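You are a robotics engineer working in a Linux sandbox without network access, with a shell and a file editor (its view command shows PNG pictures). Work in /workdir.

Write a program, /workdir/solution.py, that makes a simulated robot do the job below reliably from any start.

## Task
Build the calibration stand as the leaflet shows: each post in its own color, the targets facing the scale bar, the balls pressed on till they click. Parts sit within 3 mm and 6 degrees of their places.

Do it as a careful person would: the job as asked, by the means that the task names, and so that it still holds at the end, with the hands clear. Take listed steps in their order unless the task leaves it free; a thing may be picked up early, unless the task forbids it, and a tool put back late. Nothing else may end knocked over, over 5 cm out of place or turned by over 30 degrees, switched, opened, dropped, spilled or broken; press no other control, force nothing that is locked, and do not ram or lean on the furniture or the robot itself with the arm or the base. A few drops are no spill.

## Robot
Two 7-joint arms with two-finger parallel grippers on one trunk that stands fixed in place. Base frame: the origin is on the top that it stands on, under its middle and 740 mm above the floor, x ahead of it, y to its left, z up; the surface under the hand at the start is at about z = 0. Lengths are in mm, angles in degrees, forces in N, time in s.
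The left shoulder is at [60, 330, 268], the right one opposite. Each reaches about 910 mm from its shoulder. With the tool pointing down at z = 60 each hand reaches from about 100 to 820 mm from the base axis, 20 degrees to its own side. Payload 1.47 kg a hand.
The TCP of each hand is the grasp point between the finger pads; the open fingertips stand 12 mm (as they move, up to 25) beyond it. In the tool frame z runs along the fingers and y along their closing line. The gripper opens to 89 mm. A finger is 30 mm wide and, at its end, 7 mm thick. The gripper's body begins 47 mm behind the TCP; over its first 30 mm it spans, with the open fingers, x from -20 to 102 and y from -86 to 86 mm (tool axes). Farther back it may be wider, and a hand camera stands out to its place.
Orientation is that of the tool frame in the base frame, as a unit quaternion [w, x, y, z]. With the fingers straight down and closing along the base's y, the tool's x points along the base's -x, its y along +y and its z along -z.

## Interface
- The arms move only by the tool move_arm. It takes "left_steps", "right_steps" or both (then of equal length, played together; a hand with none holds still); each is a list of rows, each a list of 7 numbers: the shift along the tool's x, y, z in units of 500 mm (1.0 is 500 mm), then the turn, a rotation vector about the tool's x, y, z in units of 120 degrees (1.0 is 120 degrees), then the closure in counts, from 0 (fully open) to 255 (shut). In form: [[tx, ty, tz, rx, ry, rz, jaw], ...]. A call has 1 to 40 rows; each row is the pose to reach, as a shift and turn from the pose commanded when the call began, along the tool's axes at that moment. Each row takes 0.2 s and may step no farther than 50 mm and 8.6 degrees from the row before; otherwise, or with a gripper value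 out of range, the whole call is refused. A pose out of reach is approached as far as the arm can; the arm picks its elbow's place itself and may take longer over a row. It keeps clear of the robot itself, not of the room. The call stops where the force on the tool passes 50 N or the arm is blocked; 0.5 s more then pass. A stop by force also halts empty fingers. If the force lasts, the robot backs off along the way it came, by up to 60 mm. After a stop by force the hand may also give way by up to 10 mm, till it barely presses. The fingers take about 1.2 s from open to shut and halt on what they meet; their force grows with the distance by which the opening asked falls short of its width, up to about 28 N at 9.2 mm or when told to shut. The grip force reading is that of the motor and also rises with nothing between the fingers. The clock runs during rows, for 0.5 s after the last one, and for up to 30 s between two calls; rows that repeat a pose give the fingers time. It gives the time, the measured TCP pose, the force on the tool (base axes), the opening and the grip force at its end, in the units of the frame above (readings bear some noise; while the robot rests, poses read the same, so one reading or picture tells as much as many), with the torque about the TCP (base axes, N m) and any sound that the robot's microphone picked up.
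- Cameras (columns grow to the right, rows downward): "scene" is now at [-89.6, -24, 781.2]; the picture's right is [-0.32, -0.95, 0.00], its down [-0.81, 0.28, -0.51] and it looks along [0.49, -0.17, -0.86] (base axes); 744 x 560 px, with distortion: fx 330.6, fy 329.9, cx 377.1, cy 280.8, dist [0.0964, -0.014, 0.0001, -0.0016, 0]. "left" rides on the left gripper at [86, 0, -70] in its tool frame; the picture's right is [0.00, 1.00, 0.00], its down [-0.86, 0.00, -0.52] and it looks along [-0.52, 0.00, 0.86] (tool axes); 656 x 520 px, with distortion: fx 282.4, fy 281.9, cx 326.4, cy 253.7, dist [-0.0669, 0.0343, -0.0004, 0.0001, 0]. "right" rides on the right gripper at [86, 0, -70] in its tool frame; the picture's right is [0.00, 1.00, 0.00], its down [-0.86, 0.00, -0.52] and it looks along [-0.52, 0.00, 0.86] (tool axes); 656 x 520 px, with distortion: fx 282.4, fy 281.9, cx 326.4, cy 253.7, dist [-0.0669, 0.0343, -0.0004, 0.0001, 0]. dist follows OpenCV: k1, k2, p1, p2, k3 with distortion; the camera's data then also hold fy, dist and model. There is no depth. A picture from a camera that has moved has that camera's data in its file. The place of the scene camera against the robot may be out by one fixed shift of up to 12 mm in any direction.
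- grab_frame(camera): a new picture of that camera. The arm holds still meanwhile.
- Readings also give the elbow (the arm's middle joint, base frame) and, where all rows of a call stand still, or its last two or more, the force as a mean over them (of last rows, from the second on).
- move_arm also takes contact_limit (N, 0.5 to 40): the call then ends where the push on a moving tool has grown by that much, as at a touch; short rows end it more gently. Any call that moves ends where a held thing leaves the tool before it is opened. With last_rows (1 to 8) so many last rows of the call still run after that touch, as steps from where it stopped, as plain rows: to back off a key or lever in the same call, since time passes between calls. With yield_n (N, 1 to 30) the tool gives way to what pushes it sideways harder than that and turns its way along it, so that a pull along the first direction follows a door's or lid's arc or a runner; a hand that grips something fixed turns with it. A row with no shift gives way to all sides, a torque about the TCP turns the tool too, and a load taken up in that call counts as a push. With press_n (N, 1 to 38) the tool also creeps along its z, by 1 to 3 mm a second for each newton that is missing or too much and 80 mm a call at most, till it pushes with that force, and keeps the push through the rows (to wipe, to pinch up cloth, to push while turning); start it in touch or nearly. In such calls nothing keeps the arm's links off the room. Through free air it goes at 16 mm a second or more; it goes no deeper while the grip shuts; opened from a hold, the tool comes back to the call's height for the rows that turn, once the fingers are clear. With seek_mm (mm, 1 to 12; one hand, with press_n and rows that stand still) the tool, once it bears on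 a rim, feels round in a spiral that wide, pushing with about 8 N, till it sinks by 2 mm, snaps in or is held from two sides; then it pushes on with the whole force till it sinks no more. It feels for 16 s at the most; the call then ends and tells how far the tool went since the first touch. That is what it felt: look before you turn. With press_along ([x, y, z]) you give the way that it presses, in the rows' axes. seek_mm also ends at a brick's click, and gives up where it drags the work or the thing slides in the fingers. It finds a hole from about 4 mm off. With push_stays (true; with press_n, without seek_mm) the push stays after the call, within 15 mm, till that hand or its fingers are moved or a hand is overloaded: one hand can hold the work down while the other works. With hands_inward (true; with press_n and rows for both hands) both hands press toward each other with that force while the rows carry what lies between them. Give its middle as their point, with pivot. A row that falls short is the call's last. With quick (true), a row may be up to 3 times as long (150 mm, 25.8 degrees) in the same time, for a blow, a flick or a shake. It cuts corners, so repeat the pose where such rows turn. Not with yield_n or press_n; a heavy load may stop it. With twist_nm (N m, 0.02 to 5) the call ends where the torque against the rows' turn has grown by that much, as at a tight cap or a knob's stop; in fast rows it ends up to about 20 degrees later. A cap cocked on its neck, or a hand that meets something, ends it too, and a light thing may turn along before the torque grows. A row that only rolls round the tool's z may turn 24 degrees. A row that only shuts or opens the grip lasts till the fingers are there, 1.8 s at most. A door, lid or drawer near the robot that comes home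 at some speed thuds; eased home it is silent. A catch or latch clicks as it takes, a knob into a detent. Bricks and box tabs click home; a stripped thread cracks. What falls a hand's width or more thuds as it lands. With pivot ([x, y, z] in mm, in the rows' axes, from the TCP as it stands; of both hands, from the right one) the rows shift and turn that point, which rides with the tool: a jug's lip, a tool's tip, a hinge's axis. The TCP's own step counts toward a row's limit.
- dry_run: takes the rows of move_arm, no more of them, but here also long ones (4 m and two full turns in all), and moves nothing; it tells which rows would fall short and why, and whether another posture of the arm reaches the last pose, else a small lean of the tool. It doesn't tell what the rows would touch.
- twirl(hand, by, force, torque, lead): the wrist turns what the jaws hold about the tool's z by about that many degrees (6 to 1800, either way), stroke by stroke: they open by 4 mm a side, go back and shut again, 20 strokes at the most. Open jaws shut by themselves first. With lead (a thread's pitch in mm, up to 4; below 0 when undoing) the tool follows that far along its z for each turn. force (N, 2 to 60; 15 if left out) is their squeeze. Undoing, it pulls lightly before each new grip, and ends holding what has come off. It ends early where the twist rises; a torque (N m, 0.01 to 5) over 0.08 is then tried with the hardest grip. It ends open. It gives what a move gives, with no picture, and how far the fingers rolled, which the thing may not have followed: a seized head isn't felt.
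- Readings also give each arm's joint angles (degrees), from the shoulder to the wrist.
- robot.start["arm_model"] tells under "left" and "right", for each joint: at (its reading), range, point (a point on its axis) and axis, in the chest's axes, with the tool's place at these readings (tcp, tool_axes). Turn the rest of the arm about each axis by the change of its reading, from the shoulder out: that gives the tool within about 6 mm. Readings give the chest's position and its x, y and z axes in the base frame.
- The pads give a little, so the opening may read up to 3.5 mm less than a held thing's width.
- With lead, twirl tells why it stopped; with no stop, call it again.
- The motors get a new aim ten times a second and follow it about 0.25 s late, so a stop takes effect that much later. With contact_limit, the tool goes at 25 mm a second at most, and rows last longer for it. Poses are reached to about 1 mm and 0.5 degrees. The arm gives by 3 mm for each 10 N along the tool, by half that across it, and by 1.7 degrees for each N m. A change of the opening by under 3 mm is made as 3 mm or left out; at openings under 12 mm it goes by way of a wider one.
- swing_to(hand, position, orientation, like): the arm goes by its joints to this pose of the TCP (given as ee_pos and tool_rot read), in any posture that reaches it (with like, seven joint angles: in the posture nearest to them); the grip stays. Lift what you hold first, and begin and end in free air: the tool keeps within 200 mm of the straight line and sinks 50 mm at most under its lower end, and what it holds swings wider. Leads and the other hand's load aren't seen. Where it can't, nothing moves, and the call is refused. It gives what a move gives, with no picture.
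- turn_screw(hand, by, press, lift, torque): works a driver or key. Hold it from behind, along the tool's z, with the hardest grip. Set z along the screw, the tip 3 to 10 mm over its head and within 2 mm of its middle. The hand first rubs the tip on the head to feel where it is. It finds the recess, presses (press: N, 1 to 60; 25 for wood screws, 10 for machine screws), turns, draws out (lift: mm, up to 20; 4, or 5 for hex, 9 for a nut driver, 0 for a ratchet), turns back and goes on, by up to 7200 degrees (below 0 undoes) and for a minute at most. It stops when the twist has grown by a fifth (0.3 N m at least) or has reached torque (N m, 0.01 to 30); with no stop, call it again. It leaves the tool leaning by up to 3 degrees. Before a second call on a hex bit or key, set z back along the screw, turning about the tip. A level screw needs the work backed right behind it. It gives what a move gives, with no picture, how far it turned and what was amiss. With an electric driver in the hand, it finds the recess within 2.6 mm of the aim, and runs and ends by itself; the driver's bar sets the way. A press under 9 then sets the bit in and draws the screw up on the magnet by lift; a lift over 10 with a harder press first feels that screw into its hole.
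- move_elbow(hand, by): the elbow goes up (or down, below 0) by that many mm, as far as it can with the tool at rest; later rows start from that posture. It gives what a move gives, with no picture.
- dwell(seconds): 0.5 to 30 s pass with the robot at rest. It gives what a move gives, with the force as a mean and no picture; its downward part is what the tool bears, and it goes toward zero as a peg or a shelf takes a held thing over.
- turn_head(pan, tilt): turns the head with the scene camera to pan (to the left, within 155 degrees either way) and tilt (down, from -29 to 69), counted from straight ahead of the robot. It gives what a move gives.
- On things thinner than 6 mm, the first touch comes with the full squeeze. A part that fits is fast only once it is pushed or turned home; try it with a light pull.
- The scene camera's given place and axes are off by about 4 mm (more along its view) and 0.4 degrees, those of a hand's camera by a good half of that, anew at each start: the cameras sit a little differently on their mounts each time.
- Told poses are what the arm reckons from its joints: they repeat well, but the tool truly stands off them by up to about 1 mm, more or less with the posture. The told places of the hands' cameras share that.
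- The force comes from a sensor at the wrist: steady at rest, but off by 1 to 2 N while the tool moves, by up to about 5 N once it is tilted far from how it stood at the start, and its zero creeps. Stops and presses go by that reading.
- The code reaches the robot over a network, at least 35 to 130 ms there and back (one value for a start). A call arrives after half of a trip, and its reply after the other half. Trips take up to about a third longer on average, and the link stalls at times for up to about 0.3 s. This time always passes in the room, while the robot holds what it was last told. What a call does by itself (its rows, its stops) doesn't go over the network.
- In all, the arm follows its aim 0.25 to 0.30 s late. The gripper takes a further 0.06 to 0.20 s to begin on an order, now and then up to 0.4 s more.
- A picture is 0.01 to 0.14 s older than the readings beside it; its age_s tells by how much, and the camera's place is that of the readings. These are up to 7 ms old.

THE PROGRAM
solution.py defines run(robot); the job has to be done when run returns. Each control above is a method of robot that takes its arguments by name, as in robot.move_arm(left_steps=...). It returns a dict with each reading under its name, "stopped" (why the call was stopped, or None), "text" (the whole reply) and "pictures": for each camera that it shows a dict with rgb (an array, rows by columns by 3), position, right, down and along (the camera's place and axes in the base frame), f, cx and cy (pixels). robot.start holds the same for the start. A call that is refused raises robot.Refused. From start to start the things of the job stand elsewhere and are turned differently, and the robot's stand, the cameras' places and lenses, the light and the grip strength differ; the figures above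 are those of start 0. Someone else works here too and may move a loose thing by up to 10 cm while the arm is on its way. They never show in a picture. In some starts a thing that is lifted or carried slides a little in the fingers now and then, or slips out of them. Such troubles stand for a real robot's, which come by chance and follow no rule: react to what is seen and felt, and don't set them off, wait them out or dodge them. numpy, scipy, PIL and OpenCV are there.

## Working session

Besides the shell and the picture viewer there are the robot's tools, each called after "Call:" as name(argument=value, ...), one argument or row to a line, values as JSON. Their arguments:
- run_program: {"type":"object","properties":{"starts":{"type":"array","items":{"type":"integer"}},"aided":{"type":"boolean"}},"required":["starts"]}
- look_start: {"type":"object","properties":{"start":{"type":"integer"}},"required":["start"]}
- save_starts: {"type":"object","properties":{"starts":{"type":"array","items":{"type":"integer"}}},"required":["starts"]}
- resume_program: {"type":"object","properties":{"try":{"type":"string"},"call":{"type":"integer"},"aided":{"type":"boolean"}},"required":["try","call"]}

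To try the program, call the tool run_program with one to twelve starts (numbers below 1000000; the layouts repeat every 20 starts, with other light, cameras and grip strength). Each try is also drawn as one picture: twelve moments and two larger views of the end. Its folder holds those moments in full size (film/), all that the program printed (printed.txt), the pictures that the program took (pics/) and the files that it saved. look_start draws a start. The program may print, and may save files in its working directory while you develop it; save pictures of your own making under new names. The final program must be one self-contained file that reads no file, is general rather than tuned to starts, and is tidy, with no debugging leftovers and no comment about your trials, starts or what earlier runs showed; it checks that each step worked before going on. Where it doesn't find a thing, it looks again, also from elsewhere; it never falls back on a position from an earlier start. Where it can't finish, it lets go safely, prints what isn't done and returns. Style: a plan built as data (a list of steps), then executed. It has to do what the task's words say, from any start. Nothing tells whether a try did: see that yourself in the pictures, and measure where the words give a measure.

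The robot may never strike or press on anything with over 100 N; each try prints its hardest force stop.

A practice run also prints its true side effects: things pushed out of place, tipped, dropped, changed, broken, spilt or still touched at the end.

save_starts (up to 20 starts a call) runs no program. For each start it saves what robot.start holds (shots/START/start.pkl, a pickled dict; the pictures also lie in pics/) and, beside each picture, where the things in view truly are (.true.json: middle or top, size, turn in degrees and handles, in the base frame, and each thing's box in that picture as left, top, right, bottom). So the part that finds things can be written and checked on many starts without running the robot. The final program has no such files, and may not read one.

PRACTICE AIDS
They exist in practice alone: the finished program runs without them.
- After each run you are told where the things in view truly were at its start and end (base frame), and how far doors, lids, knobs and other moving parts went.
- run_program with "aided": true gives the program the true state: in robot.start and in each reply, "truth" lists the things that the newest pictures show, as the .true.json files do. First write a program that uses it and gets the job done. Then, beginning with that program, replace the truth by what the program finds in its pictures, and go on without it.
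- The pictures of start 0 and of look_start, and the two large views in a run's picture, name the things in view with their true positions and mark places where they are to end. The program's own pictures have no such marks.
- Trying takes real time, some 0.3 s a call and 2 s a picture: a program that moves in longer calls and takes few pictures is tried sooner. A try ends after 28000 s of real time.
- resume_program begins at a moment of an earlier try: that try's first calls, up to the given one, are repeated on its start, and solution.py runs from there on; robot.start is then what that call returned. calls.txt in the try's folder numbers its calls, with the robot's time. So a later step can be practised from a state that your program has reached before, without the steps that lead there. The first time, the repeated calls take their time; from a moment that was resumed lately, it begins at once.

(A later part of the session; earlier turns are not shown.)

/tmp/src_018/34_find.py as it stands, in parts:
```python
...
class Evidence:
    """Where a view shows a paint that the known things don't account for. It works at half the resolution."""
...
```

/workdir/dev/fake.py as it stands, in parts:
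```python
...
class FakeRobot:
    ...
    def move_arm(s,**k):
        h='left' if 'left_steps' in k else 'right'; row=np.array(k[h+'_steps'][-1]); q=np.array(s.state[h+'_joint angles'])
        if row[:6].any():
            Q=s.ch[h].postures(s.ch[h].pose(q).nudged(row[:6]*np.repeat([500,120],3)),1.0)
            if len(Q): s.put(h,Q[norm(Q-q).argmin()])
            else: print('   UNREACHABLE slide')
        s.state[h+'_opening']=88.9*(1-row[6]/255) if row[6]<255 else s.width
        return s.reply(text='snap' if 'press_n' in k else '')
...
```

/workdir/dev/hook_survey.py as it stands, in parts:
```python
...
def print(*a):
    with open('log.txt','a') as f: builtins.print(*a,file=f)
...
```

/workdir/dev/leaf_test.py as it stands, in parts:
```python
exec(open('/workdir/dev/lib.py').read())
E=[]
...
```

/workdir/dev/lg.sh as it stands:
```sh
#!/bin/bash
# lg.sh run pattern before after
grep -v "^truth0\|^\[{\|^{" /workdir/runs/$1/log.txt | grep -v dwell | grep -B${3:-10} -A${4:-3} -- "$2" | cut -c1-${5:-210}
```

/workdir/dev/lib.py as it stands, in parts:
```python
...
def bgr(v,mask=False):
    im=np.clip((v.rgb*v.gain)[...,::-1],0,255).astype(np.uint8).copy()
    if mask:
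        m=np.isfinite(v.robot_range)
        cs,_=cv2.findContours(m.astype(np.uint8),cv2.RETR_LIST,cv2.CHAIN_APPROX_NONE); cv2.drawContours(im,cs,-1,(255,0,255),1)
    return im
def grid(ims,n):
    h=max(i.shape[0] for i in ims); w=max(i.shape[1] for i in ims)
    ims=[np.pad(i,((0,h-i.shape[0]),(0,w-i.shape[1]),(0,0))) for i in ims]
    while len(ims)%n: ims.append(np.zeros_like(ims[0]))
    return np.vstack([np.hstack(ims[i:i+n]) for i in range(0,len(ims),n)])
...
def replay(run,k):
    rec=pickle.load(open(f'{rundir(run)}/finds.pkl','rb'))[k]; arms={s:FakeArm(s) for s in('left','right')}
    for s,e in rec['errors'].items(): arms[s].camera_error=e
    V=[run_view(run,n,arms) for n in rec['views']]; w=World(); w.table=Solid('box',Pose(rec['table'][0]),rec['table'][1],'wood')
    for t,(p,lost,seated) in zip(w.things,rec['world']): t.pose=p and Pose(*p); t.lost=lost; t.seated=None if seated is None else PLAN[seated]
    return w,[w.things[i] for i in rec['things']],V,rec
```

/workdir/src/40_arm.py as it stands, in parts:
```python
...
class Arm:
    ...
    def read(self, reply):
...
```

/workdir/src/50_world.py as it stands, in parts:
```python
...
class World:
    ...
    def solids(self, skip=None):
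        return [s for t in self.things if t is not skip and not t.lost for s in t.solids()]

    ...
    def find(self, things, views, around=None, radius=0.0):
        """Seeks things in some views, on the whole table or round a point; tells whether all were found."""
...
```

```bash
cd /workdir && cat src/40_arm.py
```

```text
# ---------------------------------------------------------------- the arms

MAX_OPENING = 88.9
HEAD_POLE = [rod(0, 0, (0, 90), 52, 'black'), rod(0, 0, (90, 115), 78, 'black'),
             rod(0, 0, (0, 760), 35, 'black').moved(Pose((0, 0, 110), spin(Y, -10)))]
# Capsules round the right arm's links, stretched upright, from its shoulder: link, two ends, radius.
LIMBS = [(0, (0, 0, -262), (0, 0, 0), 48), (0, (0, -15, 0), (0, 40, 0), 48),
         (1, (0, 85, 0), (0, 85, 130), 44), (1, (0, 85, 130), (0, 0, 130), 46),
         (2, (0, 0, 160), (0, 0, 220), 44), (2, (20, 0, 255), (52, 0, 293), 46),
         (3, (52, -35, 293), (52, -75, 293), 44), (3, (-15, -55, 310), (-25, 0, 420), 46),
         (4, (-25, 0, 460), (-25, 0, 510), 42), (4, (-25, -25, 545), (-25, -55, 635), 36),
         (5, (-25, 0, 635), (-101, 0, 635), 42), (5, (-101, 0, 675), (-101, 0, 730), 39)]
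ARM_BASES = [rod(60, y, (0, 300), 67, 'white') for y in (-330, 330)]
SELF_GAP = 20.0
HOVER, CARRY_STRIDE = 65.0, 90.0


def fingertip(opening):
    """How far the fingertips stand beyond the TCP."""
    return np.sqrt(55.0 ** 2 - (opening / 2 - 9) ** 2) - 30.0


@functools.lru_cache(256)
def hand_beads(opening):
    """Spheres (x, y, z, radius) that cover the gripper and its camera, in the tool frame."""
    tip, half = fingertip(opening), opening / 2
    beads = [(3, y, -68, 24) for y in (-28, 0, 28)] + [(2, y, -100, 30) for y in (-22, 22)]
    beads += [(0, y, -135, 37) for y in (-14, 14)] + [(91, 0, -77, 19), (65, 0, -100, 10), (45, 0, -115, 12)]
    for side in (-1, 1):
        for x, back in itertools.product((-14.5, -5, 5, 14.5), (1, 10, 20, 32)):
            beads += [(x, side * (half + y), tip - back, 1) for y in (1, 6.5 + 0.15 * back)]
        beads += [(x, side * (half + 10), tip - 44, 12) for x in (-5, 5)]
        beads += [(0, side * (half + 24), tip - 56, 12), (0, side * (half + 31), tip - 70, 12)]
    return np.array(beads, float)


def gap_to(solids, centres, radii):
    """Least gap between spheres and solids, over the last axis of the spheres; wide gaps are only told as wide."""
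    cloud = centres.reshape(-1, 3).T
    low, high, reach = cloud.min(1), cloud.max(1), radii.max() + 65
    near = [s for s in solids if s.half.min() > 0.5
            and (np.abs(np.clip(s.pose.p, low, high) - s.pose.p) < np.abs(s.pose.R) @ s.half + reach).all()]
    return (distance_to(near, centres) - radii).min(-1)


def gap_between(a, a_radii, b, b_radii):
    squares = (a ** 2).sum(-1)[..., None] + (b ** 2).sum(-1)[..., None, :] - 2 * a @ np.swapaxes(b, -1, -2)
    return (np.sqrt(np.maximum(squares, 0)) - a_radii[:, None] - b_radii).min((-1, -2))


class Chain:
    """Kinematics of one arm, from the model that the robot gives."""

    def __init__(self, model, chest):
        back, points, axes = Pose(chest), [], []
        for point, axis, at in zip(np.array(model['point']), model['axis'], model['at']):
            points.append(back(point))
            axes.append(np.round(back.R @ axis))
            back = back @ Pose(point, spin(axis, -at)) @ Pose(-point)
        self.points, self.axes = np.array(points), np.array(axes)
        self.tool = Pose(back(model['tcp']), np.round(back.R @ np.array(model['tool_axes']).T))
        self.low, self.high = np.array(model['range']).T
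        self.shoulder = self.points[1]
        beads = [(link, *(self.shoulder + point * [1, self.axes[0, 2], 1]), radius) for link, a, b, radius in LIMBS
                 for point in np.linspace(a, b, 1 + int(np.ceil(norm(np.subtract(a, b)) / 45)))]
        beads = np.array(beads)
        self.links, self.centres, self.radii = beads[:, 0].astype(int), beads[:, 1:4], beads[:, 4]

    def forward(self, postures):
        """For each posture: the centres of the links' spheres, the TCP and the tool's axes."""
        q = np.atleast_2d(postures)
        turn, shift = np.tile(EYE, (len(q), 1, 1)), np.zeros((len(q), 3))
        centres = np.zeros((len(q), len(self.links), 3))
        for i, (point, axis) in enumerate(zip(self.points, self.axes)):
            step = spin(axis, q[:, i])
            shift = shift + np.einsum('nij,nj->ni', turn, point - step @ point)
            turn = turn @ step
            centres[:, self.links == i] = self.centres[self.links == i] @ turn.transpose(0, 2, 1) + shift[:, None]
        return centres, turn @ self.tool.p + shift, turn @ self.tool.R

    def pose(self, posture):
        _, p, R = self.forward(posture)
        return Pose(p[0], R[0])

    def postures(self, pose, step=3.0):
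        """All postures that reach a pose, in closed form for each angle of the last joint."""
        P, A = self.points, self.axes
        q7 = np.arange(self.low[6] + 1, self.high[6], step)
        hand = pose @ self.tool.inverse()
        link6 = hand.R @ spin(A[6], -q7)
        reach = hand(P[6]) + link6 @ (P[5] - P[6]) - self.shoulder
        upper, fore = P[3] - P[1], P[5] - P[3]
        bend = ((reach ** 2).sum(1) - upper @ upper - fore @ fore) / (2 * norm(upper) * norm(fore))
        keep = np.abs(bend) < 1
        if not keep.any():
            return np.zeros((0, 7))
        q7, link6, u = q7[keep], link6[keep], unit(reach[keep])
        q4 = np.degrees(np.arccos(bend[keep]) + np.arctan2(upper[0], upper[2]) - np.arctan2(fore[0], fore[2]))
        elbow = spin(Y, q4)
        u0 = unit(upper + elbow @ fore)
        v0 = np.cross(Y, u0)
        lean = (link6[:, :, 1] * u).sum(1)
        across = link6[:, :, 1] - lean[:, None] * u
        cosine = -lean * (elbow[:, :, 2] * u0).sum(1) / ((elbow[:, :, 2] * v0).sum(1) * (norm(across) + 1e-9))
        sine, found = np.sqrt(np.clip(1 - cosine ** 2, 0, 1)), []
        for side, s in itertools.product((1, -1), (1, -1)):
            v = cosine[:, None] * unit(across) + side * sine[:, None] * np.cross(u, unit(across))
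            link3 = np.stack([u, v, np.cross(u, v)], 2) @ np.stack([u0, v0, np.cross(u0, v0)], 1)
            wrist = (link3 @ elbow).transpose(0, 2, 1) @ link6
            q1 = np.arctan2(s * link3[:, 1, 2], s * link3[:, 0, 2]) * A[0, 2]
            q2 = s * np.arccos(np.clip(link3[:, 2, 2], -1, 1))
            q3 = np.arctan2(s * link3[:, 2, 1], -s * link3[:, 2, 0]) * A[2, 2]
            q5 = np.arctan2(-wrist[:, 0, 1], wrist[:, 1, 1]) * A[4, 2]
            q6 = np.arctan2(-wrist[:, 2, 0], wrist[:, 2, 2])
            found.append(np.c_[np.degrees(np.c_[q1, q2, q3]), q4, np.degrees(np.c_[q5, q6]), q7][np.abs(cosine) < 1])
        q = np.vstack(found)
        return q[self.slack(q) > 3]

    def slack(self, q):
        return np.minimum(q - self.low, self.high - q).min(-1)

    def strain(self, q):
        """Small for postures with the elbow up and the wrist not flipped, away from singular ones and joints' ends."""
        return ((q[:, 2] / 70) ** 2 + (q[:, 4] / 80) ** 2 + (np.maximum(0, 22 - self.slack(q)) / 9) ** 2
                + (np.clip(20 - q[:, 5], 0, 35) / 10) ** 2 + (np.maximum(0, 50 - q[:, 3]) / 12) ** 2)


class Arm:
    """One arm: its readings, where it can go, and its moves."""

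    def __init__(self, robot, side, world):
        self.robot, self.side, self.world, self.other = robot, side, world, None
        self.chain = Chain(robot.start['arm_model'][side], np.array(robot.start['chest position']))
        self.camera_error, self.rest, self.refused, self.clicked = np.zeros(6), None, [], False
        self.jaw, self.load, self.grip, self.held_opening = 0, None, None, 0.0
        self.random = np.random.default_rng(0)
        self.read(robot.start)
        camera = robot.start['pictures'][side]
        axes = Rotation.from_matrix(np.array([camera['right'], camera['down'], camera['along']]).T).as_matrix()
        self.mount = self.pose.inverse() @ Pose(camera['position'], axes)

    def read(self, reply):
        w, *xyz = reply[self.side + '_tool_rot']
        self.pose = Pose(reply[self.side + '_ee_pos'], Rotation.from_quat([*xyz, w]).as_matrix())
        self.posture = np.array(reply[self.side + '_joint angles'])
        self.opening = reply[self.side + '_opening']
        if self.load:
            self.load.pose = self.pose @ self.grip
        return reply

    # -- clearance

    def beads(self, opening=None):
        """Spheres round the hand and what it holds, in the tool frame."""
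        beads = hand_beads(self.opening if opening is None else opening)
        return np.vstack([beads, np.column_stack(self.load.spheres(self.grip))]) if self.load else beads

    def body(self, posture=None):
        """Centres and radii of spheres round the whole arm, by default as it stands."""
        beads = self.beads()
        beads = beads[beads[:, 3] > 3]
        centres, p, R = (a[0] for a in self.chain.forward(self.posture if posture is None else posture))
        return np.vstack([centres, beads[:, :3] @ R.T + p]), np.r_[self.chain.radii, beads[:, 3]]

    def gaps(self, postures, beads, room, other):
        """For each posture: the gap from the links to the room, and from the robot to itself."""
        links, radii = self.chain.links, self.chain.radii
        centres, p, R = self.chain.forward(postures)
        bulk = beads[(beads[:, 3] > 3) | (np.arange(len(beads)) % 5 == 0)]
        moving = np.concatenate([centres[:, links >= 1], bulk[:, :3] @ R.transpose(0, 2, 1) + p[:, None]], 1)
        sizes, order = np.r_[radii[links >= 1], bulk[:, 3]], np.r_[links[links >= 1], np.full(len(bulk), 7)]
        own = [gap_between(moving, sizes, *other) - 18, gap_to(HEAD_POLE, moving, sizes) + 10,
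               gap_to(ARM_BASES, moving[:, order >= 4], sizes[order >= 4])]
        for far, near, allowance in ((4, 1, 0), (5, 2, 0), (7, 4, 10)):
            own.append(allowance + gap_between(moving[:, order >= far], sizes[order >= far],
                                               centres[:, links <= near], radii[links <= near]))
        return gap_to(room, centres[:, links >= 2], radii[links >= 2]), np.min(own, 0)

    def hand_gaps(self, postures, beads, room):
        _, p, R = self.chain.forward(postures)
        return gap_to(room, beads[:, :3] @ R.transpose(0, 2, 1) + p[:, None], beads[:, 3])

    def reach(self, poses, beads=None, room=None):
        """The best posture for the first of some nearby poses that leads on to the others, and its cost.

        The other arm is taken to be at its resting place.
        """
        beads = self.beads() if beads is None else beads
        room = self.world.room(self.load) if room is None else room
        first, last, other = None, None, self.other.body(self.other.rest)
        for pose in poses:
            q = self.chain.postures(pose)
            if last is not None and len(q):
                apart = np.abs(last[:, None] - q).max(-1)
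                near = apart.min(1) < 40
                q, first, cost = q[apart.argmin(1)[near]], first[near], cost[near]
            if not len(q):
                return None, np.inf
            if last is None:
                first = q = q[np.argsort(self.chain.strain(q))[:60]]
                cost = np.abs(q - self.posture).max(1) / 500
            limbs, own = self.gaps(q, beads, room, other)
            cost = cost + (self.chain.strain(q) + (np.maximum(0, 45 - own) / 12) ** 2
                           + (np.maximum(0, 60 - limbs) / 20) ** 2) / len(poses)
            clear = (limbs > 25) & (own > SELF_GAP)
            if not clear.any():
                return None, np.inf
            first, last, cost = first[clear], q[clear], cost[clear]
        return first[cost.argmin()], cost.min()

    # -- routes through free air

    def sweep_is_clear(self, a, b, beads, room):
        """Whether the arm may go straight, by its joints, from one posture to another."""
        shares = np.linspace(0, 1, 6 + int(np.abs(b - a).max() / 4))
        q = a + shares[:, None] * (b - a)
        if any(np.abs(q[1:] - posture).max(1).min() < 4 for posture in self.refused):
            return False
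        p = self.chain.forward(q)[1]
        if norm(p - p[0] - shares[:, None] * (p[-1] - p[0])).max() > 150 or p[:, 2].min() < p[[0, -1], 2].min() - 30:
            return False
        gone = np.minimum(shares, 1 - shares) * norm(p[-1] - p[0])
        limbs, own = self.gaps(q, beads, room, self.other.body())
        for gap, wanted, gain in ((limbs, 35, 0), (self.hand_gaps(q, beads, room), 35, 0.1), (own, SELF_GAP + 4, 0)):
            if (gap < np.minimum(wanted, gap[[0, -1]].min() - 2 + gain * gone)).any():
                return False
        return True

    def lifted(self, posture, height):
        q = self.chain.postures(self.chain.pose(posture).shifted(height * Z))
        return [q[np.abs(q - posture).sum(1).argmin()]] if len(q) else []

    def route(self, goal, roam):
        """Postures to pass on the way to the goal: straight, over the top, or by way of random high postures."""
        beads, room = self.beads(), self.world.room(self.load)
        nodes = [self.posture, goal]
        for end, height in itertools.product(nodes[:2], (35, 70, 120, 180, 260)):
            nodes += self.lifted(end, height)
        if roam:
            ends = np.array(nodes)[self.random.integers(len(nodes), size=(2, 10 * roam))]
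            q = ends[0] + self.random.random(ends[0].shape) * (ends[1] - ends[0])
            q += self.random.normal(0, 20, q.shape)
            limbs, own = self.gaps(q, beads, room, self.other.body())
            free = (self.chain.forward(q)[1][:, 2] > 180) & (self.chain.slack(q) > 8) & (np.minimum(limbs, own) > 40)
            nodes += list(q[free & (self.hand_gaps(q, beads, room) > 40)][:roam])
        q = np.array(nodes)
        p = self.chain.forward(q)[1]
        costs, checked = np.abs(q[:, None] - q).max(-1) + 50 + norm(p[:, None] - p) / (2 if self.load else 10), set()
        for _ in range(1000):
            before = dijkstra(costs, indices=0, return_predecessors=True)[1]
            if before[1] < 0:
                break
            path = [1]
            while path[0]:
                path.insert(0, before[path[0]])
            for edge in zip(path, path[1:]):
                if edge not in checked and not self.sweep_is_clear(q[edge[0]], q[edge[1]], beads, room):
                    costs[edge] = costs[edge[::-1]] = np.inf
                    break
                checked.add(edge)
            else:
                return q[path[1:]]
        return []

    def follow(self, posture):
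        """Swings to a posture by a clear route; with a load it goes in short, gentle swings."""
        self.refused = []
        for roam in (0, 30, 30, 90, 90):
            try:
                for stop in self.route(posture, roam):
                    length = norm(self.chain.pose(stop).p - self.pose.p)
                    for q in np.linspace(self.posture, stop, 2 + int(length / CARRY_STRIDE if self.load else 0))[1:]:
                        self.swing(q)
            except self.robot.Refused:
                continue
            if np.abs(self.posture - posture).max() < 1 or norm(self.pose.step_to(self.chain.pose(posture))) < 3:
                return self.settle(self.robot.dwell(seconds=0.5))
        raise Trouble(f'the {self.side} arm has no clear way')

    def swing(self, posture):
        """Goes to a posture by the joints; where that is refused, a short way is gone straight."""
        pose = self.chain.pose(posture)
        *xyz, w = Rotation.from_matrix(pose.R).as_quat().tolist()
        try:
            reply = self.settle(self.robot.swing_to(hand=self.side, position=pose.p.tolist(),
                                                    orientation=[w, *xyz], like=posture.tolist()))
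        except self.robot.Refused:
            near = norm(pose.p - self.pose.p) < 190 and np.abs(posture - self.posture).max() < 45
            if not (near and self.can_slide(pose)):
                self.refused.append((self.posture + posture) / 2)
                raise
            reply = self.slide(pose, contact_limit=15)
        if reply['stopped']:
            raise Trouble(f'the {self.side} arm was stopped on its way')

    def travel(self, posture):
        if posture is None:
            raise Trouble(f'the {self.side} arm cannot get there')
        self.other.park()
        self.follow(posture)

    def park(self):
        """Takes the hand high and out to its own side."""
        if self.rest is None:
            side = np.sign(self.chain.shoulder[1])
            self.rest = min((self.reach([Pose((100, 700 * side, 400), pointing(yaw * side))])
                             for yaw in (-90, -135, 180, -45)), key=lambda option: option[1])[0]
            if self.rest is None:
                raise Trouble(f'the {self.side} arm has no place to wait')
        if norm(self.pose.p - self.chain.pose(self.rest).p) > 10:
            self.follow(self.rest)

    # -- straight moves

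    def rows(self, poses, stride):
        """Rows for move_arm that lead through some poses and rest at the last."""
        rows, here = [], np.zeros(6)
        for pose in poses:
            way = self.pose.step_to(pose) - here
            count = int(np.ceil(max(norm(way[:3]) / stride, norm(way[3:]) / 5, 1)))
            rows += [here + way * k / count for k in range(1, count + 1)]
            here = here + way
        if len(rows) > 38:
            return self.rows(poses, 1.3 * stride)
        return [[*(row / np.repeat([500, 120], 3)).tolist(), self.jaw] for row in rows + [here] * 2]

    def play(self, rows, **options):
        return self.settle(self.robot.move_arm(**{self.side + '_steps': rows}, **options))

    def can_slide(self, goal):
        return 'short' not in self.robot.dry_run(**{self.side + '_steps': self.rows([goal], 40)})['text']

    def slide(self, goal, stride=20.0, via=(), **options):
        """Moves the tool straight to a pose and lets it settle."""
        return self.play(self.rows([*via, goal], stride), **options)

    def back_off(self):
        """Opens the empty fingers a little and draws them up and back."""
        self.set_opening(self.opening + 10)
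        self.slide(self.pose.shifted(HOVER * unit(Z - self.pose.R[:, 2])), 15, contact_limit=15)

    def stay(self, count, **options):
        return self.play([[0.0] * 6 + [self.jaw]] * count, **options)

    def push(self, force, count, **options):
        """Presses straight down."""
        return self.stay(count, press_n=force, press_along=(-self.pose.R[2]).tolist(), **options)

    def set_opening(self, opening):
        jaw = int(np.clip(round(255 * (1 - opening / MAX_OPENING)), 0, 255))
        if jaw != self.jaw:
            self.jaw = jaw
            self.stay(3)

    def settle(self, reply):
        """Takes in a move's readings and sounds, and notices when the load is no longer held as it was."""
        self.read(reply)
        self.clicked |= 'snap' in reply['text'] or 'click' in reply['text']
        part = self.load
        if part and (self.opening < 1.5 or 'left the tool' in (reply['stopped'] or '')):
            self.load, part.pose = None, self.world.settled(part, part.pose)
            raise part.lose(f'the {part.name} slipped out of the fingers')
        if part and self.opening < self.held_opening - 4:
            self.held_opening = self.opening
            raise Trouble(f'the {part.name} has turned in the fingers')
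        return reply

    def picture(self):
        return View(self.robot.grab_frame(camera=self.side)['pictures'][self.side], self)


def nearest_first(arms, point):
    return sorted(arms, key=lambda arm: norm(arm.chain.shoulder - point))
```

```bash
cd /workdir && dev/lg.sh 021_start103 "^seek" 16 8 | cut -c1-200; echo ------; dev/lg.sh 021_start94 "^seek" 6 3 | cut -c1-200; echo; grep -h "^seek" runs/01[6-9]*/log.txt runs/02*/log.txt | wc -l; grep "^seek" runs/01[6-9]*/log.txt runs/02*/log.txt; grep -h "^insert" runs/01[6-9]*/log.txt runs/02*/log.txt | wc -l; cat dev/spy.py
```

```text
 [209] t537 swing r  [282.8, -428.4, 114.1] F [-0.1, -0.7, -1.2] op 23.9 off1  
 [210] t538 swing r  [315.2, -346.8, 118.8] F [0.0, -0.6, -1.3] op 23.9 off1  
 [211] t539 swing r  [314.9, -251.5, 118.6] F [-0.3, -0.6, -1.4] op 23.9 off0  
 [212] t541 swing r  [277.7, -157.4, 116.3] F [0.1, -0.6, -1.3] op 23.9 off1  
 [214] picture right 
sight plate #214 [ 325.4 -150.3   -0. ] z[-0. -0.  1.] yaw0.0 seen 489 share 0.88   moved [-0.4 -0.2 -0.4] [-0.  0. -0.]
sight scale bar #214 [ 277.7 -151.3   86.4] z[-0.  0.  1.] yaw-89.9 seen 575 share 0.90   moved [ 0.1 -0.3 -0.1] [-0.1 -0.  -0.1]
 [215] t545 move_ r {'contact_limit': 6} [277.5, -156.3, 73.2] F [-0.4, -0.6, -1.3] op 23.9   
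 [216] picture right 
sight plate #216 [ 325.2 -149.9    0.2] z[-0. -0.  1.] yaw0.0 seen 550 share 0.74   moved [-0.2  0.4  0.3] [ 0.  0. -0.]
sight scale bar #216 [ 277.5 -150.2   43.5] z[-0. -0.  1.] yaw-89.8 seen 619 share 0.90   moved [-0.1  0.   0.1] [0.2 0.  0.1]
 [217] t548 move_ r {'contact_limit': 6} [277.5, -157.0, 63.8] F [-0.2, -1.8, -1.3] op 23.9  STOP:  row 8 : the force on the tool changed by as much as was asked  
insert [ 0.31 -1.05 15.96] [-0.2 -1.8 -1.3] 
 [218] t549 move_ r {'contact_limit': 6} [277.5, -157.0, 63.5] F [-0.3, -3.4, -1.6] op 23.9  STOP:  row 3 : the force on the tool changed by as much as was asked  
again [ 0.31 -1.05 15.66] [-0.3 -3.4 -1.6] 
 [219] t568 move_ r {'press_n': 10, 'seek_mm': 4} [273.6, -158.8, 45.7] F [-2.2, -7.7, 9.1] op 23.9  the right tool went since the first touch: [-4.1, -2.0, -1.2] 
seek [-3.59 -2.85 -2.14] [-2.2 -7.7  9.1] 
 [220] t571 move_ r  [273.4, -157.6, 45.5] F [0.2, 0.0, 0.0] op 40.3   
 [221] t573 move_ r  [273.6, -155.9, 108.0] F [0.1, -0.6, 0.0] op 40.3   
 [222] picture right 
sight plate #222 [ 321.9 -147.9    0.3] z[-0. -0.  1.] yaw-2.0 seen 642 share 0.56   moved [-3.3  2.   0.1] [ 0.  0. -2.]
sight scale bar #222 [ 273.8 -152.1   16.9] z[-0.    0.01  1.  ] yaw-92.3 seen 500 share 1.00   moved [-3.4 -2.1 -1.3] [-0.7 -0.1 -2.3]
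carry target in the right slot, facing the bar right [309.8  65.4  68.5] z[-0. -0. -1.] yaw179.7 [ 312.  -200.6   79. ] z[ 0.  0. -1.] yaw178.1 0.7 
 [223] t576 move_ r  [273.6, -155.9, 107.8] F [0.0, -0.6, 0.1] op 65.2   
 [224] t577 swing r  [273.5, -156.1, 143.2] F [-0.2, -0.6, 0.2] op 65.5 off0  
--
 [441] t928 swing l  [395.0, -196.1, 301.6] F [0.0, -0.3, -0.4] op 36.4 off0  
 [442] t929 swing l  [365.4, -149.2, 247.1] F [0.3, -0.3, -0.1] op 36.4 off0  
 [444] picture left 
sight plate #444 [ 321.6 -152.5    0.4] z[-0. -0.  1.] yaw-1.9 seen 154 share 0.94   moved [-0.4  0.4 -0.2] [ 0. -0.  0.]
sight ball #444 [ 362.2 -153.9  238.3] z[-0.01 -0.03  1.  ] yaw148.0 seen 109 share 0.91   moved [0.4 0.2 0.1] [ 1.3 -0.4  0. ]
sight yellow post #444 [ 362.3 -153.5   18.3] z[0. 0. 1.] yaw-1.9 seen 105 share 1.00   moved [ 0.9  0.5 -0.1] [-0.1  0.1  0. ]
 [445] t933 move_ l {'contact_limit': 6} [366.5, -148.6, 203.9] F [0.2, -0.3, 0.1] op 36.4   
 [446] picture left 
sight plate #446 [ 321.5 -152.8    0.2] z[-0. -0.  1.] yaw-1.8 seen 178 share 0.89   moved [-0.1 -0.3 -0.1] [0.  0.  0.2]
sight ball #446 [ 363.1 -153.3  195.3] z[-0. -0.  1.] yaw148.0 seen 111 share 0.87   moved [0.  0.2 0. ] [ 0.  -0.3  0. ]
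sight yellow post #446 [ 362.6 -153.7   18. ] z[0. 0. 1.] yaw-1.8 seen 133 share 0.95   moved [ 1.1  0.5 -0.3] [-0.1  0.  -0. ]
 [447] t935 move_ l {'contact_limit': 6} [365.6, -149.3, 195.7] F [0.1, 0.0, 0.7] op 36.4  STOP:  row 8 : the force on the tool changed by as much as was asked  
insert [-0.44 -0.44  9.84] [0.1 0.  0.7] 
 [448] t936 move_ l {'contact_limit': 6} [366.1, -149.0, 195.7] F [0.0, -0.2, 0.8] op 36.4  STOP:  row 4 : the force on the tool changed by as much as was asked  
again [ 0.06 -0.14  9.84] [ 0.  -0.2  0.8] 
 [449] t954 move_ l {'press_n': 10, 'seek_mm': 4} [367.0, -148.9, 187.4] F [0.3, 0.2, 2.7] op 36.4  STOP:  row 5 : it sank and bears again, or is held from two sides the left tool went since the first
seek [ 0.96 -0.04  1.54] [0.3 0.2 2.7] 
 [450] t957 move_ l {'press_n': 26} [370.8, -153.3, 183.9] F [0.6, -0.6, 25.0] op 36.4  heard: snap 
press [ 6.22 -4.08 -1.86] [ 0.6 -0.6 25. ] True 
 [451] t959 move_ l  [364.5, -149.0, 182.8] F [0.7, -0.5, 23.9] op 36.4   
centre [-6.22  4.08  0.  ] [ 0.7 -0.5 23.9] 
 [452] t960 move_ l  [364.7, -149.5, 182.8] F [0.5, -0.3, 24.8] op 36.4   
centre [ 0.09 -0.22  0.  ] [ 0.5 -0.3 24.8] 
 [453] t962 move_ l  [364.8, -149.3, 183.2] F [0.3, 0.0, 0.5] op 48.1   
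 [454] t964 move_ l  [361.8, -146.7, 230.9] F [0.3, -0.1, 0.2] op 48.1   
------
sight target #138 [317.  -48.5  40.4] z[-0.    0.01  1.  ] yaw0.1 seen 446 share 0.91   moved [-0.1 -0.  -0. ] [-0.   0.2 -0.2]
 [139] t312 move_ l {'contact_limit': 6} [316.7, -47.8, 90.3] F [-0.3, 0.2, 0.5] op 50.0  STOP:  row 9 : the force on the tool changed by as much as was asked  
insert [-0.09 -0.17 10.24] [-0.3  0.2  0.5] 
 [140] t313 move_ l {'contact_limit': 6} [316.7, -47.9, 90.4] F [-0.1, -0.2, -0.2] op 50.0  STOP:  row 3 : the force on the tool changed by as much as was asked  
again [-0.09 -0.27 10.34] [-0.1 -0.2 -0.2] 
 [141] t331 move_ l {'press_n': 10, 'seek_mm': 4} [312.5, -46.0, 78.5] F [5.4, -10.0, 3.8] op 50.0  the left tool went since the first touch: [-3.9, 2.1, -0.5] 
seek [-4.29  1.63 -1.56] [  5.4 -10.    3.8] 
 [142] t333 move_ l  [312.6, -46.0, 78.6] F [0.1, -0.2, -0.1] op 64.8   
 [143] t336 move_ l  [310.1, -40.8, 137.5] F [-0.2, -0.1, 0.4] op 64.8   
 [144] picture left 

41
runs/016_start48/log.txt:seek [ 1.14 -1.56 10.43] [-0.4 -0.2  7. ] 
runs/017_start51/log.txt:seek [-4.38 -1.38 -1.47] [ 0.1 -0.3 -0.2] 
runs/017_start58/log.txt:seek [ 0.18 -0.72 -1.41] [ 0.3  0.5 -0.1] 
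runs/017_start58/log.txt:seek [0.51 1.17 9.46] [0.6 0.7 8.2] 
runs/018_start54/log.txt:seek [-0.08  1.19 13.23] [-0.5  0.1  6.5] 
runs/018_start55/log.txt:seek [-3.56 -0.35  3.68] [-0.5  0.9  1.1] 
runs/018_start55/log.txt:seek [ 1.08 -0.29 39.57] [-1.7  1.1  8.4] 
runs/018_start55/log.txt:seek [ 1.01 -1.08 37.07] [-1.1  1.8  8.2] 
runs/018_start55/log.txt:seek [ 1.75 -0.42 36.46] [-2.1  1.3  8.4] 
runs/018_start55/log.txt:seek [-2.82 -0.35  6.06] [-0.5  0.1  1.3] 
runs/018_start56/log.txt:seek [-0.09 -0.44 -0.95] [0.  0.3 0.6] 
runs/018_start62/log.txt:seek [-0.08 -0.46 -0.81] [-0.2 -0.4  2.7] 
runs/018_start62/log.txt:seek [ 0.87 -1.01 35.65] [ 1.6 -0.5  8.4] 
runs/018_start62/log.txt:seek [-4.05  3.5  16.85] [ 0.3 -0.3  1.4] 
runs/018_start62/log.txt:seek [ 2.46  1.23 36.96] [-0.7  0.2  9.1] 
runs/018_start62/log.txt:seek [ 1.36 -0.85 10.14] [-0.3 -0.1  8.4] 
runs/018_start67/log.txt:seek [-0.15 -1.67 -0.78] [ 0.  -0.5 -0.4] 
runs/018_start71/log.txt:seek [ 0.74 -1.91  3.08] [0.9 4.4 7.8] 
runs/019_start62/log.txt:seek [-1.63  1.64  8.45] [0.2 0.3 0.8] 
runs/019_start75/log.txt:seek [ 1.32 -2.    6.11] [-0.5  0.2  0.9] 
runs/020_start81/log.txt:seek [ 4.43 -0.49  3.35] [-0.1  0.1  1.5] 
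runs/020_start81/log.txt:seek [-0.83  4.26 -0.58] [-1.1  2.6  1.2] 
runs/020_start86/log.txt:seek [ 0.12 -2.64  9.24] [-0.4  0.6  8.5] 
runs/020_start86/log.txt:seek [ 0.03 -0.62  8.98] [-0.6  0.2  6.8] 
runs/020_start86/log.txt:seek [ 0.54 -0.47  9.18] [-0.7  0.4  8.8] 
runs/020_start87/log.txt:seek [-0.61  0.71 -0.71] [-0.5  0.5  0.5] 
runs/020_start87/log.txt:seek [ 0.34 -0.33  9.88] [-0.2 -0.7  8. ] 
runs/020_start87/log.txt:seek [-0.2   0.22  9.74] [-0.1  0.   8. ] 
runs/020_start87/log.txt:seek [0.51 0.02 9.74] [ 0.1 -0.3  8. ] 
runs/020_start87/log.txt:seek [0.87 0.46 9.88] [ 0.3 -0.4  8.6] 
runs/020_start88/log.txt:seek [-0.2   1.18 -0.54] [0.2 0.4 1.2] 
runs/020_start88/log.txt:seek [ 0.24  1.22 -0.36] [-0.4 -0.7  0.8] 
runs/020_start91/log.txt:seek [2.02 1.43 1.57] [-0.6 -0.1  1.5] 
runs/021_start102/log.txt:seek [-0.13  0.42 -0.74] [0.3 0.2 0.8] 
runs/021_start103/log.txt:seek [-3.59 -2.85 -2.14] [-2.2 -7.7  9.1] 
runs/021_start103/log.txt:seek [ 0.96 -0.04  1.54] [0.3 0.2 2.7] 
runs/021_start92/log.txt:seek [-0.62  0.33  0.19] [0.5 0.7 0.6] 
runs/021_start92/log.txt:seek [ 0.28  0.19 -0.53] [-0.3  1.   0.7] 
runs/021_start94/log.txt:seek [-4.29  1.63 -1.56] [  5.4 -10.    3.8] 
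runs/021_start95/log.txt:seek [ 1.38  0.28 10.03] [-0.3  0.9  8.2] 
runs/021_start97/log.txt:seek [ 1.3  -1.31 -2.78] [-0.6 -1.1  1.1] 
511


import pickle,time,builtins,traceback,re
np.set_printoptions(precision=2,suppress=True,linewidth=200)
def show(a):
    if isinstance(a,Pose): return f'{a.p.round(1)} z{a.R[:,2]} yaw{heading(a.R[:,0]):.1f}'
    if isinstance(a,Match): return f'{show(a.pose)} seen {a.seen} share {a.share:.2f}'
    if isinstance(a,Thing): return f'{a.name}'
    if isinstance(a,View): return f'#{a.number}'
    return str(a)
def note(*a):
    with open('log.txt','a') as f:
        extra=''
        if a[0]=='sight': extra=f'  moved {(a[3].pose(a[1].core)-a[1].middle).round(1)} {turn_of(a[3].pose.R@a[1].pose.R.T).round(1)}'
        builtins.print(*[show(x) for x in a],extra,file=f)
def pose_t(p): return None if p is None else (p.p,p.R)
_read=Arm.read
def read(self,reply): self.force=np.array(reply[self.side+'_force']); return _read(self,reply)
Arm.read=read
_sight=Builder.sight
def sight(self,thing,views,spread,reaches=REACHES,**k):
    m=_sight(self,thing,views,spread,reaches,**k)
    if 'pose' not in k: note('sight',thing,views[0],m)
    elif 'frame' in k and norm(k['pose'].p-thing.pose.p)>1: note('sunk',thing,views[0],round(norm(k['pose'].p-thing.pose.p)),m)
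    return m
Builder.sight=sight
_picture=Arm.picture
def picture(self):
    v=_picture(self); v.number=self.robot.n
    d={k:x for k,x in v.__dict__.items() if k not in('fingers','tones')}; d['arm']=self.side; d['told']=pose_t(v.told); d['tool']=pose_t(v.tool); d['mount']=1
    d['jpg']=cv2.imencode('.png',d.pop('rgb'))[1]
    d['robot_range']=cv2.imencode('.png',np.clip(np.nan_to_num(v.robot_range.astype(np.float32)/4,posinf=255),0,255).astype(np.uint8))[1]; d['error']=self.camera_error.copy()
    d['world']=[(pose_t(t.pose),t.lost,t.seated and PLAN.index(t.seated)) for t in self.world.things]; d['load']=self.load and self.world.things.index(self.load); d['truth']=self.robot.truth
    d['table']=(self.world.table.pose.p,self.world.table.half); d['postures']=(self.posture,self.other.posture)
    note(f' [{v.number}] picture',self.side)
    if self.load and self.robot.truth:
        T=self.robot.truth; T=T['things'] if isinstance(T,dict) else T
        t=min(T,key=lambda t:norm(np.array(t['centre'])-self.load.middle)+1000*(self.load.name.split()[-1] not in t['name']))
        note('   held truly',t['name'],self.pose.local(t['centre']),'tilt',t.get('tilt'),'yaw',t['yaw'])
    pickle.dump(d,open(f'view{v.number:03d}.pkl','wb')); return v
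Arm.picture=picture
_find=World.find; FINDS=[]
def find(self,things,views,around=None,radius=0.0):
    rec=dict(things=[self.things.index(t) for t in things],views=[v.number for v in views],around=around,radius=radius,errors={v.arm.side:v.arm.camera_error.copy() for v in views},
             world=[(pose_t(t.pose),t.lost,t.seated and PLAN.index(t.seated)) for t in self.things],table=(self.table.pose.p,self.table.half))
    note(f'find {len(FINDS)}',things[0].name,rec['views'],around,radius); r=_find(self,things,views,around,radius)
    rec['result']=[None if t.lost else pose_t(t.pose) for t in things]; FINDS.append(rec); pickle.dump(FINDS,open('finds.pkl','wb')); return r
World.find=find
class Spy:
    def __init__(s,r): s.r=r; s.start=r.start; s.Refused=r.Refused; s.last=r.start; s.n=0; s.truth=r.start.get('truth'); s.seen={}
    def __getattr__(s,n):
        def f(**k):
            s.n+=1
            try: o=getattr(s.r,n)(**k)
            except s.r.Refused as e: note('REFUSED',n,e); raise
            h=k.get('hand') or ('left' if 'left_steps' in k else 'right' if 'right_steps' in k else None)
            opts={a:b for a,b in k.items() if a in('contact_limit','press_n','seek_mm','yield_n')}
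            if h and 'time' in o and n!='dry_run':
                rest=[l for l in o['text'].split('\n') if not re.match(r'(time|left|right|chest|head|stopped)',l)]
                note(f' [{s.n}] t{o["time"]:.0f}',n[:5],h[0],opts or '',o[h+'_ee_pos'],'F',o[h+'_force'],'op',o[h+'_opening'],
                     ('off%.0f'%np.abs(np.array(o[h+'_joint angles'])-k['like']).max()) if 'like' in k else '',*(['STOP:',re.sub(r'stopped in|\(.*hand\)|; the commanded.*','',o['stopped'])[:150]] if o['stopped'] else []),' | '.join(rest)[:300])
            elif 'heard' in o.get('text',''): note(f' [{s.n}]',n,[l for l in o['text'].split('\n') if 'heard' in l])
            if n=='dry_run' and 'short' in o['text']: note(' dry',o['text'][:300])
            if o.get('truth'): s.truth=o['truth']
            if 'time' in o: s.last=o
            return o
        return f
_run=run
def run(robot):
    t=time.time(); spy=Spy(robot)
    try: _run(spy)
    except Exception: note(traceback.format_exc()); print(traceback.format_exc()[-600:])
```

```bash
cd /workdir && cp -r src /tmp/src_021 && cat > solution.py <<'E'
import numpy as np
from scipy.spatial.transform import Rotation
def run(robot):
    s=robot.start
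    side=min(('left','right'),key=lambda h:s[h+'_ee_pos'][2])
    w,*x=s[side+'_tool_rot']; R=Rotation.from_quat([*x,w]).as_matrix()
    print(s[side+'_ee_pos'],s[side+'_force'],s['time'])
    o=robot.move_arm(**{side+'_steps':[[0.0]*6+[255]]*3},press_n=10,press_along=(-R[2]).tolist())
    print(o[side+'_ee_pos'],o[side+'_force'],o['time'],o['stopped'])
    j=int(255*(1-(o[side+'_opening']+15)/88.9))
    o=robot.move_arm(**{side+'_steps':[[0.0]*6+[j]]*3})
    print(o[side+'_ee_pos'],o[side+'_force'],o['time'],o['stopped'])
    o=robot.move_arm(**{side+'_steps':[[*(R[2]*k*15/500),0,0,0,j] for k in (1,2,3,4,5,5)]})
E
sed -n 215,222p runs/021_start103/calls.txt | cut -c1-200; sed -n 137,143p runs/021_start94/calls.txt | cut -c1-200
```

```text
215 545.2 s move_arm
216 545.2 s grab_frame
217 547.5 s move_arm
218 548.6 s move_arm
219 567.8 s move_arm
220 571.0 s move_arm
221 573.0 s move_arm
222 573.0 s grab_frame
137 308.9 s move_arm
138 309.0 s grab_frame
139 311.6 s move_arm
140 312.9 s move_arm
141 331.0 s move_arm
142 333.4 s move_arm
143 335.5 s move_arm
```

Call:
resume_program(
  try="021_start103",
  call=218,
)

```text
start 103: the program ran to its end; ended at 554 s after 3 calls; force stops 0; side effects: none; picture: runs/022_start103/film.png
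truly, at the start (base frame, mm): blue post middle [380.0, 165.0, 64.0], turned -90.0 degrees; red post middle [380.0, 105.0, 49.0], turned -90.0 degrees; yellow post middle [380.0, 45.0, 79.0], turned -90.0 degrees; checkered target middle [310.0, 145.0, 43.0], turned -90.0 degrees; checkered target middle [310.0, 65.0, 43.0], turned -90.0 degrees; scale bar middle [173.0, -520.0, 6.0], turned 14.0 degrees; white ball middle [241.0, -389.0, 24.0], turned 16.0 degrees; white ball middle [167.0, -386.0, 24.0], turned 106.0 degrees; white ball middle [395.0, -459.0, 33.0], turned 88.0 degrees; leaflet middle [591.0, -199.0, 133.0], turned -85.0 degrees; calibration plate middle [325.0, -150.0, 20.0], turned -90.0 degrees
truly, at the end (base frame, mm): blue post middle [380.0, 165.0, 64.0], turned -90.0 degrees; red post middle [380.0, 105.0, 49.0], turned -90.0 degrees; yellow post middle [380.0, 45.0, 79.0], turned -90.0 degrees; checkered target middle [310.0, 145.0, 43.0], turned -90.0 degrees; checkered target middle [310.0, 65.0, 43.0], turned -90.0 degrees; scale bar middle [277.0, -150.0, 24.0], turned 90.0 degrees; white ball middle [241.0, -389.0, 24.0], turned 16.0 degrees; white ball middle [167.0, -386.0, 24.0], turned 106.0 degrees; white ball middle [395.0, -459.0, 33.0], turned 88.0 degrees; calibration plate middle [325.0, -150.0, 20.0], turned -90.0 degrees; leaflet middle [598.0, -198.0, 133.0], turned -86.0 degrees
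[277.3, -156.9, 63.7] [-0.3, -3.4, -1.6] 548.6
[277.4, -156.7, 53.4] [-0.9, -3.5, -0.3] 549.8 None
[277.5, -154.8, 53.7] [-0.1, -0.5, 0.0] 552.1 None
```

Call:
resume_program(
  try="021_start94",
  call=140,
)

```text
start 94: the program ran to its end; ended at 318 s after 3 calls; force stops 0; side effects: none; picture: runs/023_start94/film.png
truly, at the start (base frame, mm): blue post middle [380.0, 315.0, 64.0], turned -90.0 degrees; red post middle [380.0, 255.0, 49.0], turned -90.0 degrees; yellow post middle [380.0, 195.0, 79.0], turned -90.0 degrees; checkered target middle [310.0, 295.0, 43.0], turned -90.0 degrees; checkered target middle [310.0, 215.0, 43.0], turned -90.0 degrees; scale bar middle [321.0, -244.0, 6.0], turned -75.0 degrees; white ball middle [189.0, -301.0, 24.0], turned 29.0 degrees; white ball middle [293.0, -393.0, 24.0], turned 49.0 degrees; white ball middle [532.0, -303.0, 24.0], turned 59.0 degrees; leaflet middle [614.0, 26.0, 133.0], turned -106.0 degrees; calibration plate middle [325.0, 0.0, 20.0], turned -90.0 degrees
truly, at the end (base frame, mm): blue post middle [380.0, 315.0, 64.0], turned -90.0 degrees; red post middle [380.0, 255.0, 49.0], turned -90.0 degrees; yellow post middle [380.0, 195.0, 79.0], turned -90.0 degrees; checkered target middle [310.0, 295.0, 43.0], turned -90.0 degrees; checkered target middle [317.0, -48.0, 52.0], turned -90.0 degrees; scale bar middle [277.0, 0.0, 24.0], turned 90.0 degrees; white ball middle [189.0, -301.0, 24.0], turned 29.0 degrees; white ball middle [293.0, -393.0, 24.0], turned 49.0 degrees; white ball middle [532.0, -303.0, 24.0], turned 59.0 degrees; calibration plate middle [325.0, 0.0, 20.0], turned -90.0 degrees; leaflet middle [614.0, 26.0, 133.0], turned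 -106.0 degrees
[316.7, -48.0, 90.5] [-0.1, -0.2, -0.2] 312.9
[316.2, -48.0, 82.4] [-1.0, 0.0, 1.1] 314.2 None
[316.6, -48.2, 82.7] [0.1, 0.1, 0.8] 316.1 None
```

```bash
cd /workdir && export OMP_NUM_THREADS=1 OPENBLAS_NUM_THREADS=1 && cat > dev/t103.py <<'E'
exec(open('/workdir/dev/lib.py').read())
VERBOSE=True
run,k=sys.argv[1],int(sys.argv[2])
w,things,V,rec=replay(run,k)
things=things[:1]
w.find(things,V,rec['around'],rec['radius'])
ims=[]
for v in V:
    e=Evidence(v,w.solids(things[0]),w.table)
    im=cv2.resize(bgr(v),e.size[::-1]); im[e.blind]=im[e.blind]//2+np.uint8([100,0,0]); ims.append(im)
cv2.imwrite('v/a.png',grid(ims,4))
E
python3 dev/t103.py 021_start103 1; grep -n "^find\|^found\|candidate" runs/021_start103/log.txt | sed -n 1,60p | cut -c1-170
```

```text
  candidate scale bar [485.9 -85.7  12.2] z[ 1.    0.09 -0.  ] yaw-84.9 seen 686 share 0.63 3163 0.97 1.0
  candidate scale bar [ 172.5 -519.6   -0.1] z[-0. -0.  1.] yaw13.9 seen 671 share 0.96 1923 0.94 1.0
found scale bar [485.9 -85.7  12.2] z[ 1.    0.09 -0.  ] yaw-84.9 seen 686 share 0.63
21:find 0 leaflet [7, 10, 13, 16, 21, 24, 27, 30] None 0.0 
22:  candidate leaflet [ 500.1 -202.8    0.1] z[ 0. -0.  1.] yaw2.3 seen 778 share 0.58 41503 0.95 1.0 
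23:  candidate leaflet [ 703.9 -374.7   -0. ] z[-0. -0.  1.] yaw89.8 seen 163 share 0.28 24536 0.88 1.0 
24:  candidate leaflet [704.5  15.   -0.1] z[-0.  0.  1.] yaw-93.4 seen 239 share 0.17 16730 0.79 1.0 
25:  candidate leaflet [ 500.4 -202.    -0. ] z[-0. -0.  1.] yaw2.0 seen 779 share 0.59 41343 0.95 1.0 
26:  candidate leaflet [ 695.8 -393.2   -0.1] z[ 0. -0.  1.] yaw85.8 seen 252 share 0.39 24327 0.87 1.0 
27:  candidate leaflet [ 720.6 -112.4   -0. ] z[0. 0. 1.] yaw-115.5 seen 125 share 0.32 20463 0.72 1.0 
28:found leaflet [ 500.1 -202.8    0.1] z[ 0. -0.  1.] yaw2.3 seen 778 share 0.58 
29:  candidate plate [ 325.7 -149.5    0.4] z[-0. -0.  1.] yaw0.0 seen 1179 share 0.80 11871 0.79 1.0 
30:found plate [ 325.7 -149.5    0.4] z[-0. -0.  1.] yaw0.0 seen 1179 share 0.80 
31:  candidate rack [345.7 105.9   0.2] z[ 0. -0.  1.] yaw0.1 seen 626 share 0.85 7359 0.76 1.0 
32:found rack [345.7 105.9   0.2] z[ 0. -0.  1.] yaw0.1 seen 626 share 0.85 
33:  candidate peg strip [ 380.5 -405.3   -0. ] z[ 0. -0.  1.] yaw-0.1 seen 406 share 0.90 3190 0.76 1.0 
34:found peg strip [ 380.5 -405.3   -0. ] z[ 0. -0.  1.] yaw-0.1 seen 406 share 0.90 
35:  candidate case [ 705.7 -717.1   -0. ] z[-0.  0.  1.] yaw11.1 seen 93 share 0.60 1368 0.71 1.0 
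36:  candidate case [ 748.3 -777.7   -0. ] z[-0.  0.  1.] yaw116.2 seen 80 share 0.26 844 0.86 1.0 
37:  candidate case [ 818.2 -711.2    0. ] z[ 0. -0.  1.] yaw76.7 seen 75 share 0.12 523 0.71 1.0 
38:  candidate case [ 705.7 -719.5   -0. ] z[0. 0. 1.] yaw12.5 seen 93 share 0.52 1340 0.71 1.0 
39:  candidate case [ 747.7 -776.9   -0. ] z[-0. -0.  1.] yaw-65.2 seen 80 share 0.25 844 0.85 1.0 
40:  candidate case [ 689.5 -786.5   -0. ] z[0. 0. 1.] yaw-1.6 seen 146 share 0.27 665 0.46 1.0 
41:  candidate case [ 811.1 -720.2    0. ] z[0. 0. 1.] yaw75.7 seen 77 share 0.04 591 0.8 1.0 
42:found case [ 705.7 -717.1   -0. ] z[-0.  0.  1.] yaw11.1 seen 93 share 0.60 
43:  candidate lens [693.7 432.4   0.1] z[-0. -0.  1.] yaw155.5 seen 116 share 0.98 523 0.72 1.0 
44:found lens [693.7 432.4   0.1] z[-0. -0.  1.] yaw155.5 seen 116 share 0.98 
66:find 1 scale bar [7, 10, 13, 16, 21, 24, 27, 30, 33, 36, 39, 42, 49, 52, 55, 58] None 0.0 
67:  candidate scale bar [485.7 -84.3  12.3] z[ 1.    0.09 -0.  ] yaw95.1 seen 682 share 0.64 3150 0.96 1.0 
68:  candidate scale bar [485.3 -80.7  12.2] z[1.   0.09 0.  ] yaw-84.9 seen 668 share 0.62 3110 0.93 1.0 
69:  candidate scale bar [ 488.7 -115.8   12.2] z[ 1.    0.09 -0.  ] yaw95.1 seen 809 share 0.61 2693 1.0 1.0 
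70:  candidate scale bar [486.8 -93.9  12.2] z[ 1.    0.09 -0.  ] yaw95.1 seen 759 share 0.60 3043 1.0 1.0 
71:  candidate scale bar [485.8 -84.6  12.3] z[ 1.    0.09 -0.  ] yaw-84.9 seen 684 share 0.64 3155 0.96 1.0 
72:  candidate scale bar [ 172.5 -519.6   -0.1] z[-0. -0.  1.] yaw-166.1 seen 671 share 0.96 1923 0.94 1.0 
73:found scale bar [485.8 -84.6  12.3] z[ 1.    0.09 -0.  ] yaw-84.9 seen 684 share 0.64 
74:  candidate ball [ 167.5 -386.4   28.9] z[-0.  0.  1.] yaw45.4 seen 219 share 0.98 1522 0.83 1.0 
75:found ball [ 167.5 -386.4   28.9] z[-0.  0.  1.] yaw45.4 seen 219 share 0.98 
76:  candidate ball [ 241.6 -388.9   29. ] z[0. 0. 1.] yaw47.2 seen 195 share 0.96 1306 0.83 1.0 
77:found ball [ 241.6 -388.9   29. ] z[0. 0. 1.] yaw47.2 seen 195 share 0.96 
78:  candidate ball [ 394.7 -459.2   38. ] z[-0. -0.  1.] yaw-138.1 seen 185 share 0.96 959 0.94 1.0 
79:found ball [ 394.7 -459.2   38. ] z[-0. -0.  1.] yaw-138.1 seen 185 share 0.96 
80:  candidate red post [380.1 105.4   9. ] z[-0. -0.  1.] yaw0.0 seen 194 share 0.78 978 0.69 1.2 
81:found red post [380.1 105.4   9. ] z[-0. -0.  1.] yaw0.0 seen 194 share 0.78 
82:  candidate yellow post [380.6  45.1   8.9] z[-0.  0.  1.] yaw-0.4 seen 460 share 0.94 4236 0.87 1.2 
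83:found yellow post [380.6  45.1   8.9] z[-0.  0.  1.] yaw-0.4 seen 460 share 0.94 
84:  candidate blue post [380.6 165.1   9. ] z[0. 0. 1.] yaw177.5 seen 216 share 0.92 502 0.58 1.2 
85:found blue post [380.6 165.1   9. ] z[0. 0. 1.] yaw177.5 seen 216 share 0.92 
86:  candidate target [310.   65.4   8.2] z[0. 0. 1.] yaw0.4 seen 338 share 0.91 2338 0.92 1.2 
87:found target [310.   65.4   8.2] z[0. 0. 1.] yaw0.4 seen 338 share 0.91 
88:  candidate target [310.4 145.6   8.9] z[ 0. -0.  1.] yaw0.1 seen 252 share 0.98 633 0.83 1.2 
89:found target [310.4 145.6   8.9] z[ 0. -0.  1.] yaw0.1 seen 252 share 0.98 
90:find 2 scale bar [58, 36] [491.75 -84.02  12.27] 59.49999999999999 
91:  candidate scale bar [485.7 -83.3  12.1] z[ 1.    0.09 -0.  ] yaw-84.9 seen 280 share 0.64 989 0.96 1.0 
92:  candidate scale bar [486.  -87.7  12.1] z[1.   0.09 0.  ] yaw95.2 seen 278 share 0.64 989 0.98 1.0 
93:  candidate scale bar [ 484.5 -106.6   36.4] z[ 0.99  0.03 -0.12] yaw93.2 seen 274 share 0.53 721 1.0 0.88 
94:  candidate scale bar [470.7 -70.1  79.1] z[0.98 0.13 0.15] yaw-64.8 seen 247 share 0.44 659 1.0 0.88 
95:  candidate scale bar [485.7 -83.3  12.1] z[ 1.    0.09 -0.  ] yaw-84.9 seen 280 share 0.64 989 0.96 1.0 
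96:  candidate scale bar [486.5 -93.9  12. ] z[1.   0.09 0.  ] yaw95.2 seen 277 share 0.64 941 1.0 1.0 
97:  candidate scale bar [ 484.8 -115.1   96.2] z[-0.99  0.05 -0.16] yaw33.9 seen 414 share 0.36 714 1.0 0.88 
98:  candidate scale bar [485.7 -77.5  81.2] z[-0.31  0.85 -0.42] yaw-61.9 seen 238 share 0.38 702 1.0 0.88 
99:found scale bar [485.7 -83.3  12.1] z[ 1.    0.09 -0.  ] yaw-84.9 seen 280 share 0.64 
106:find 3 ball [64, 67] [ 167.46 -386.39   28.9 ] 40 
107:  candidate ball [ 167.4 -385.9   28.6] z[-0.01  0.01  1.  ] yaw126.8 seen 173 share 0.93 1081 0.97 1.0 
```

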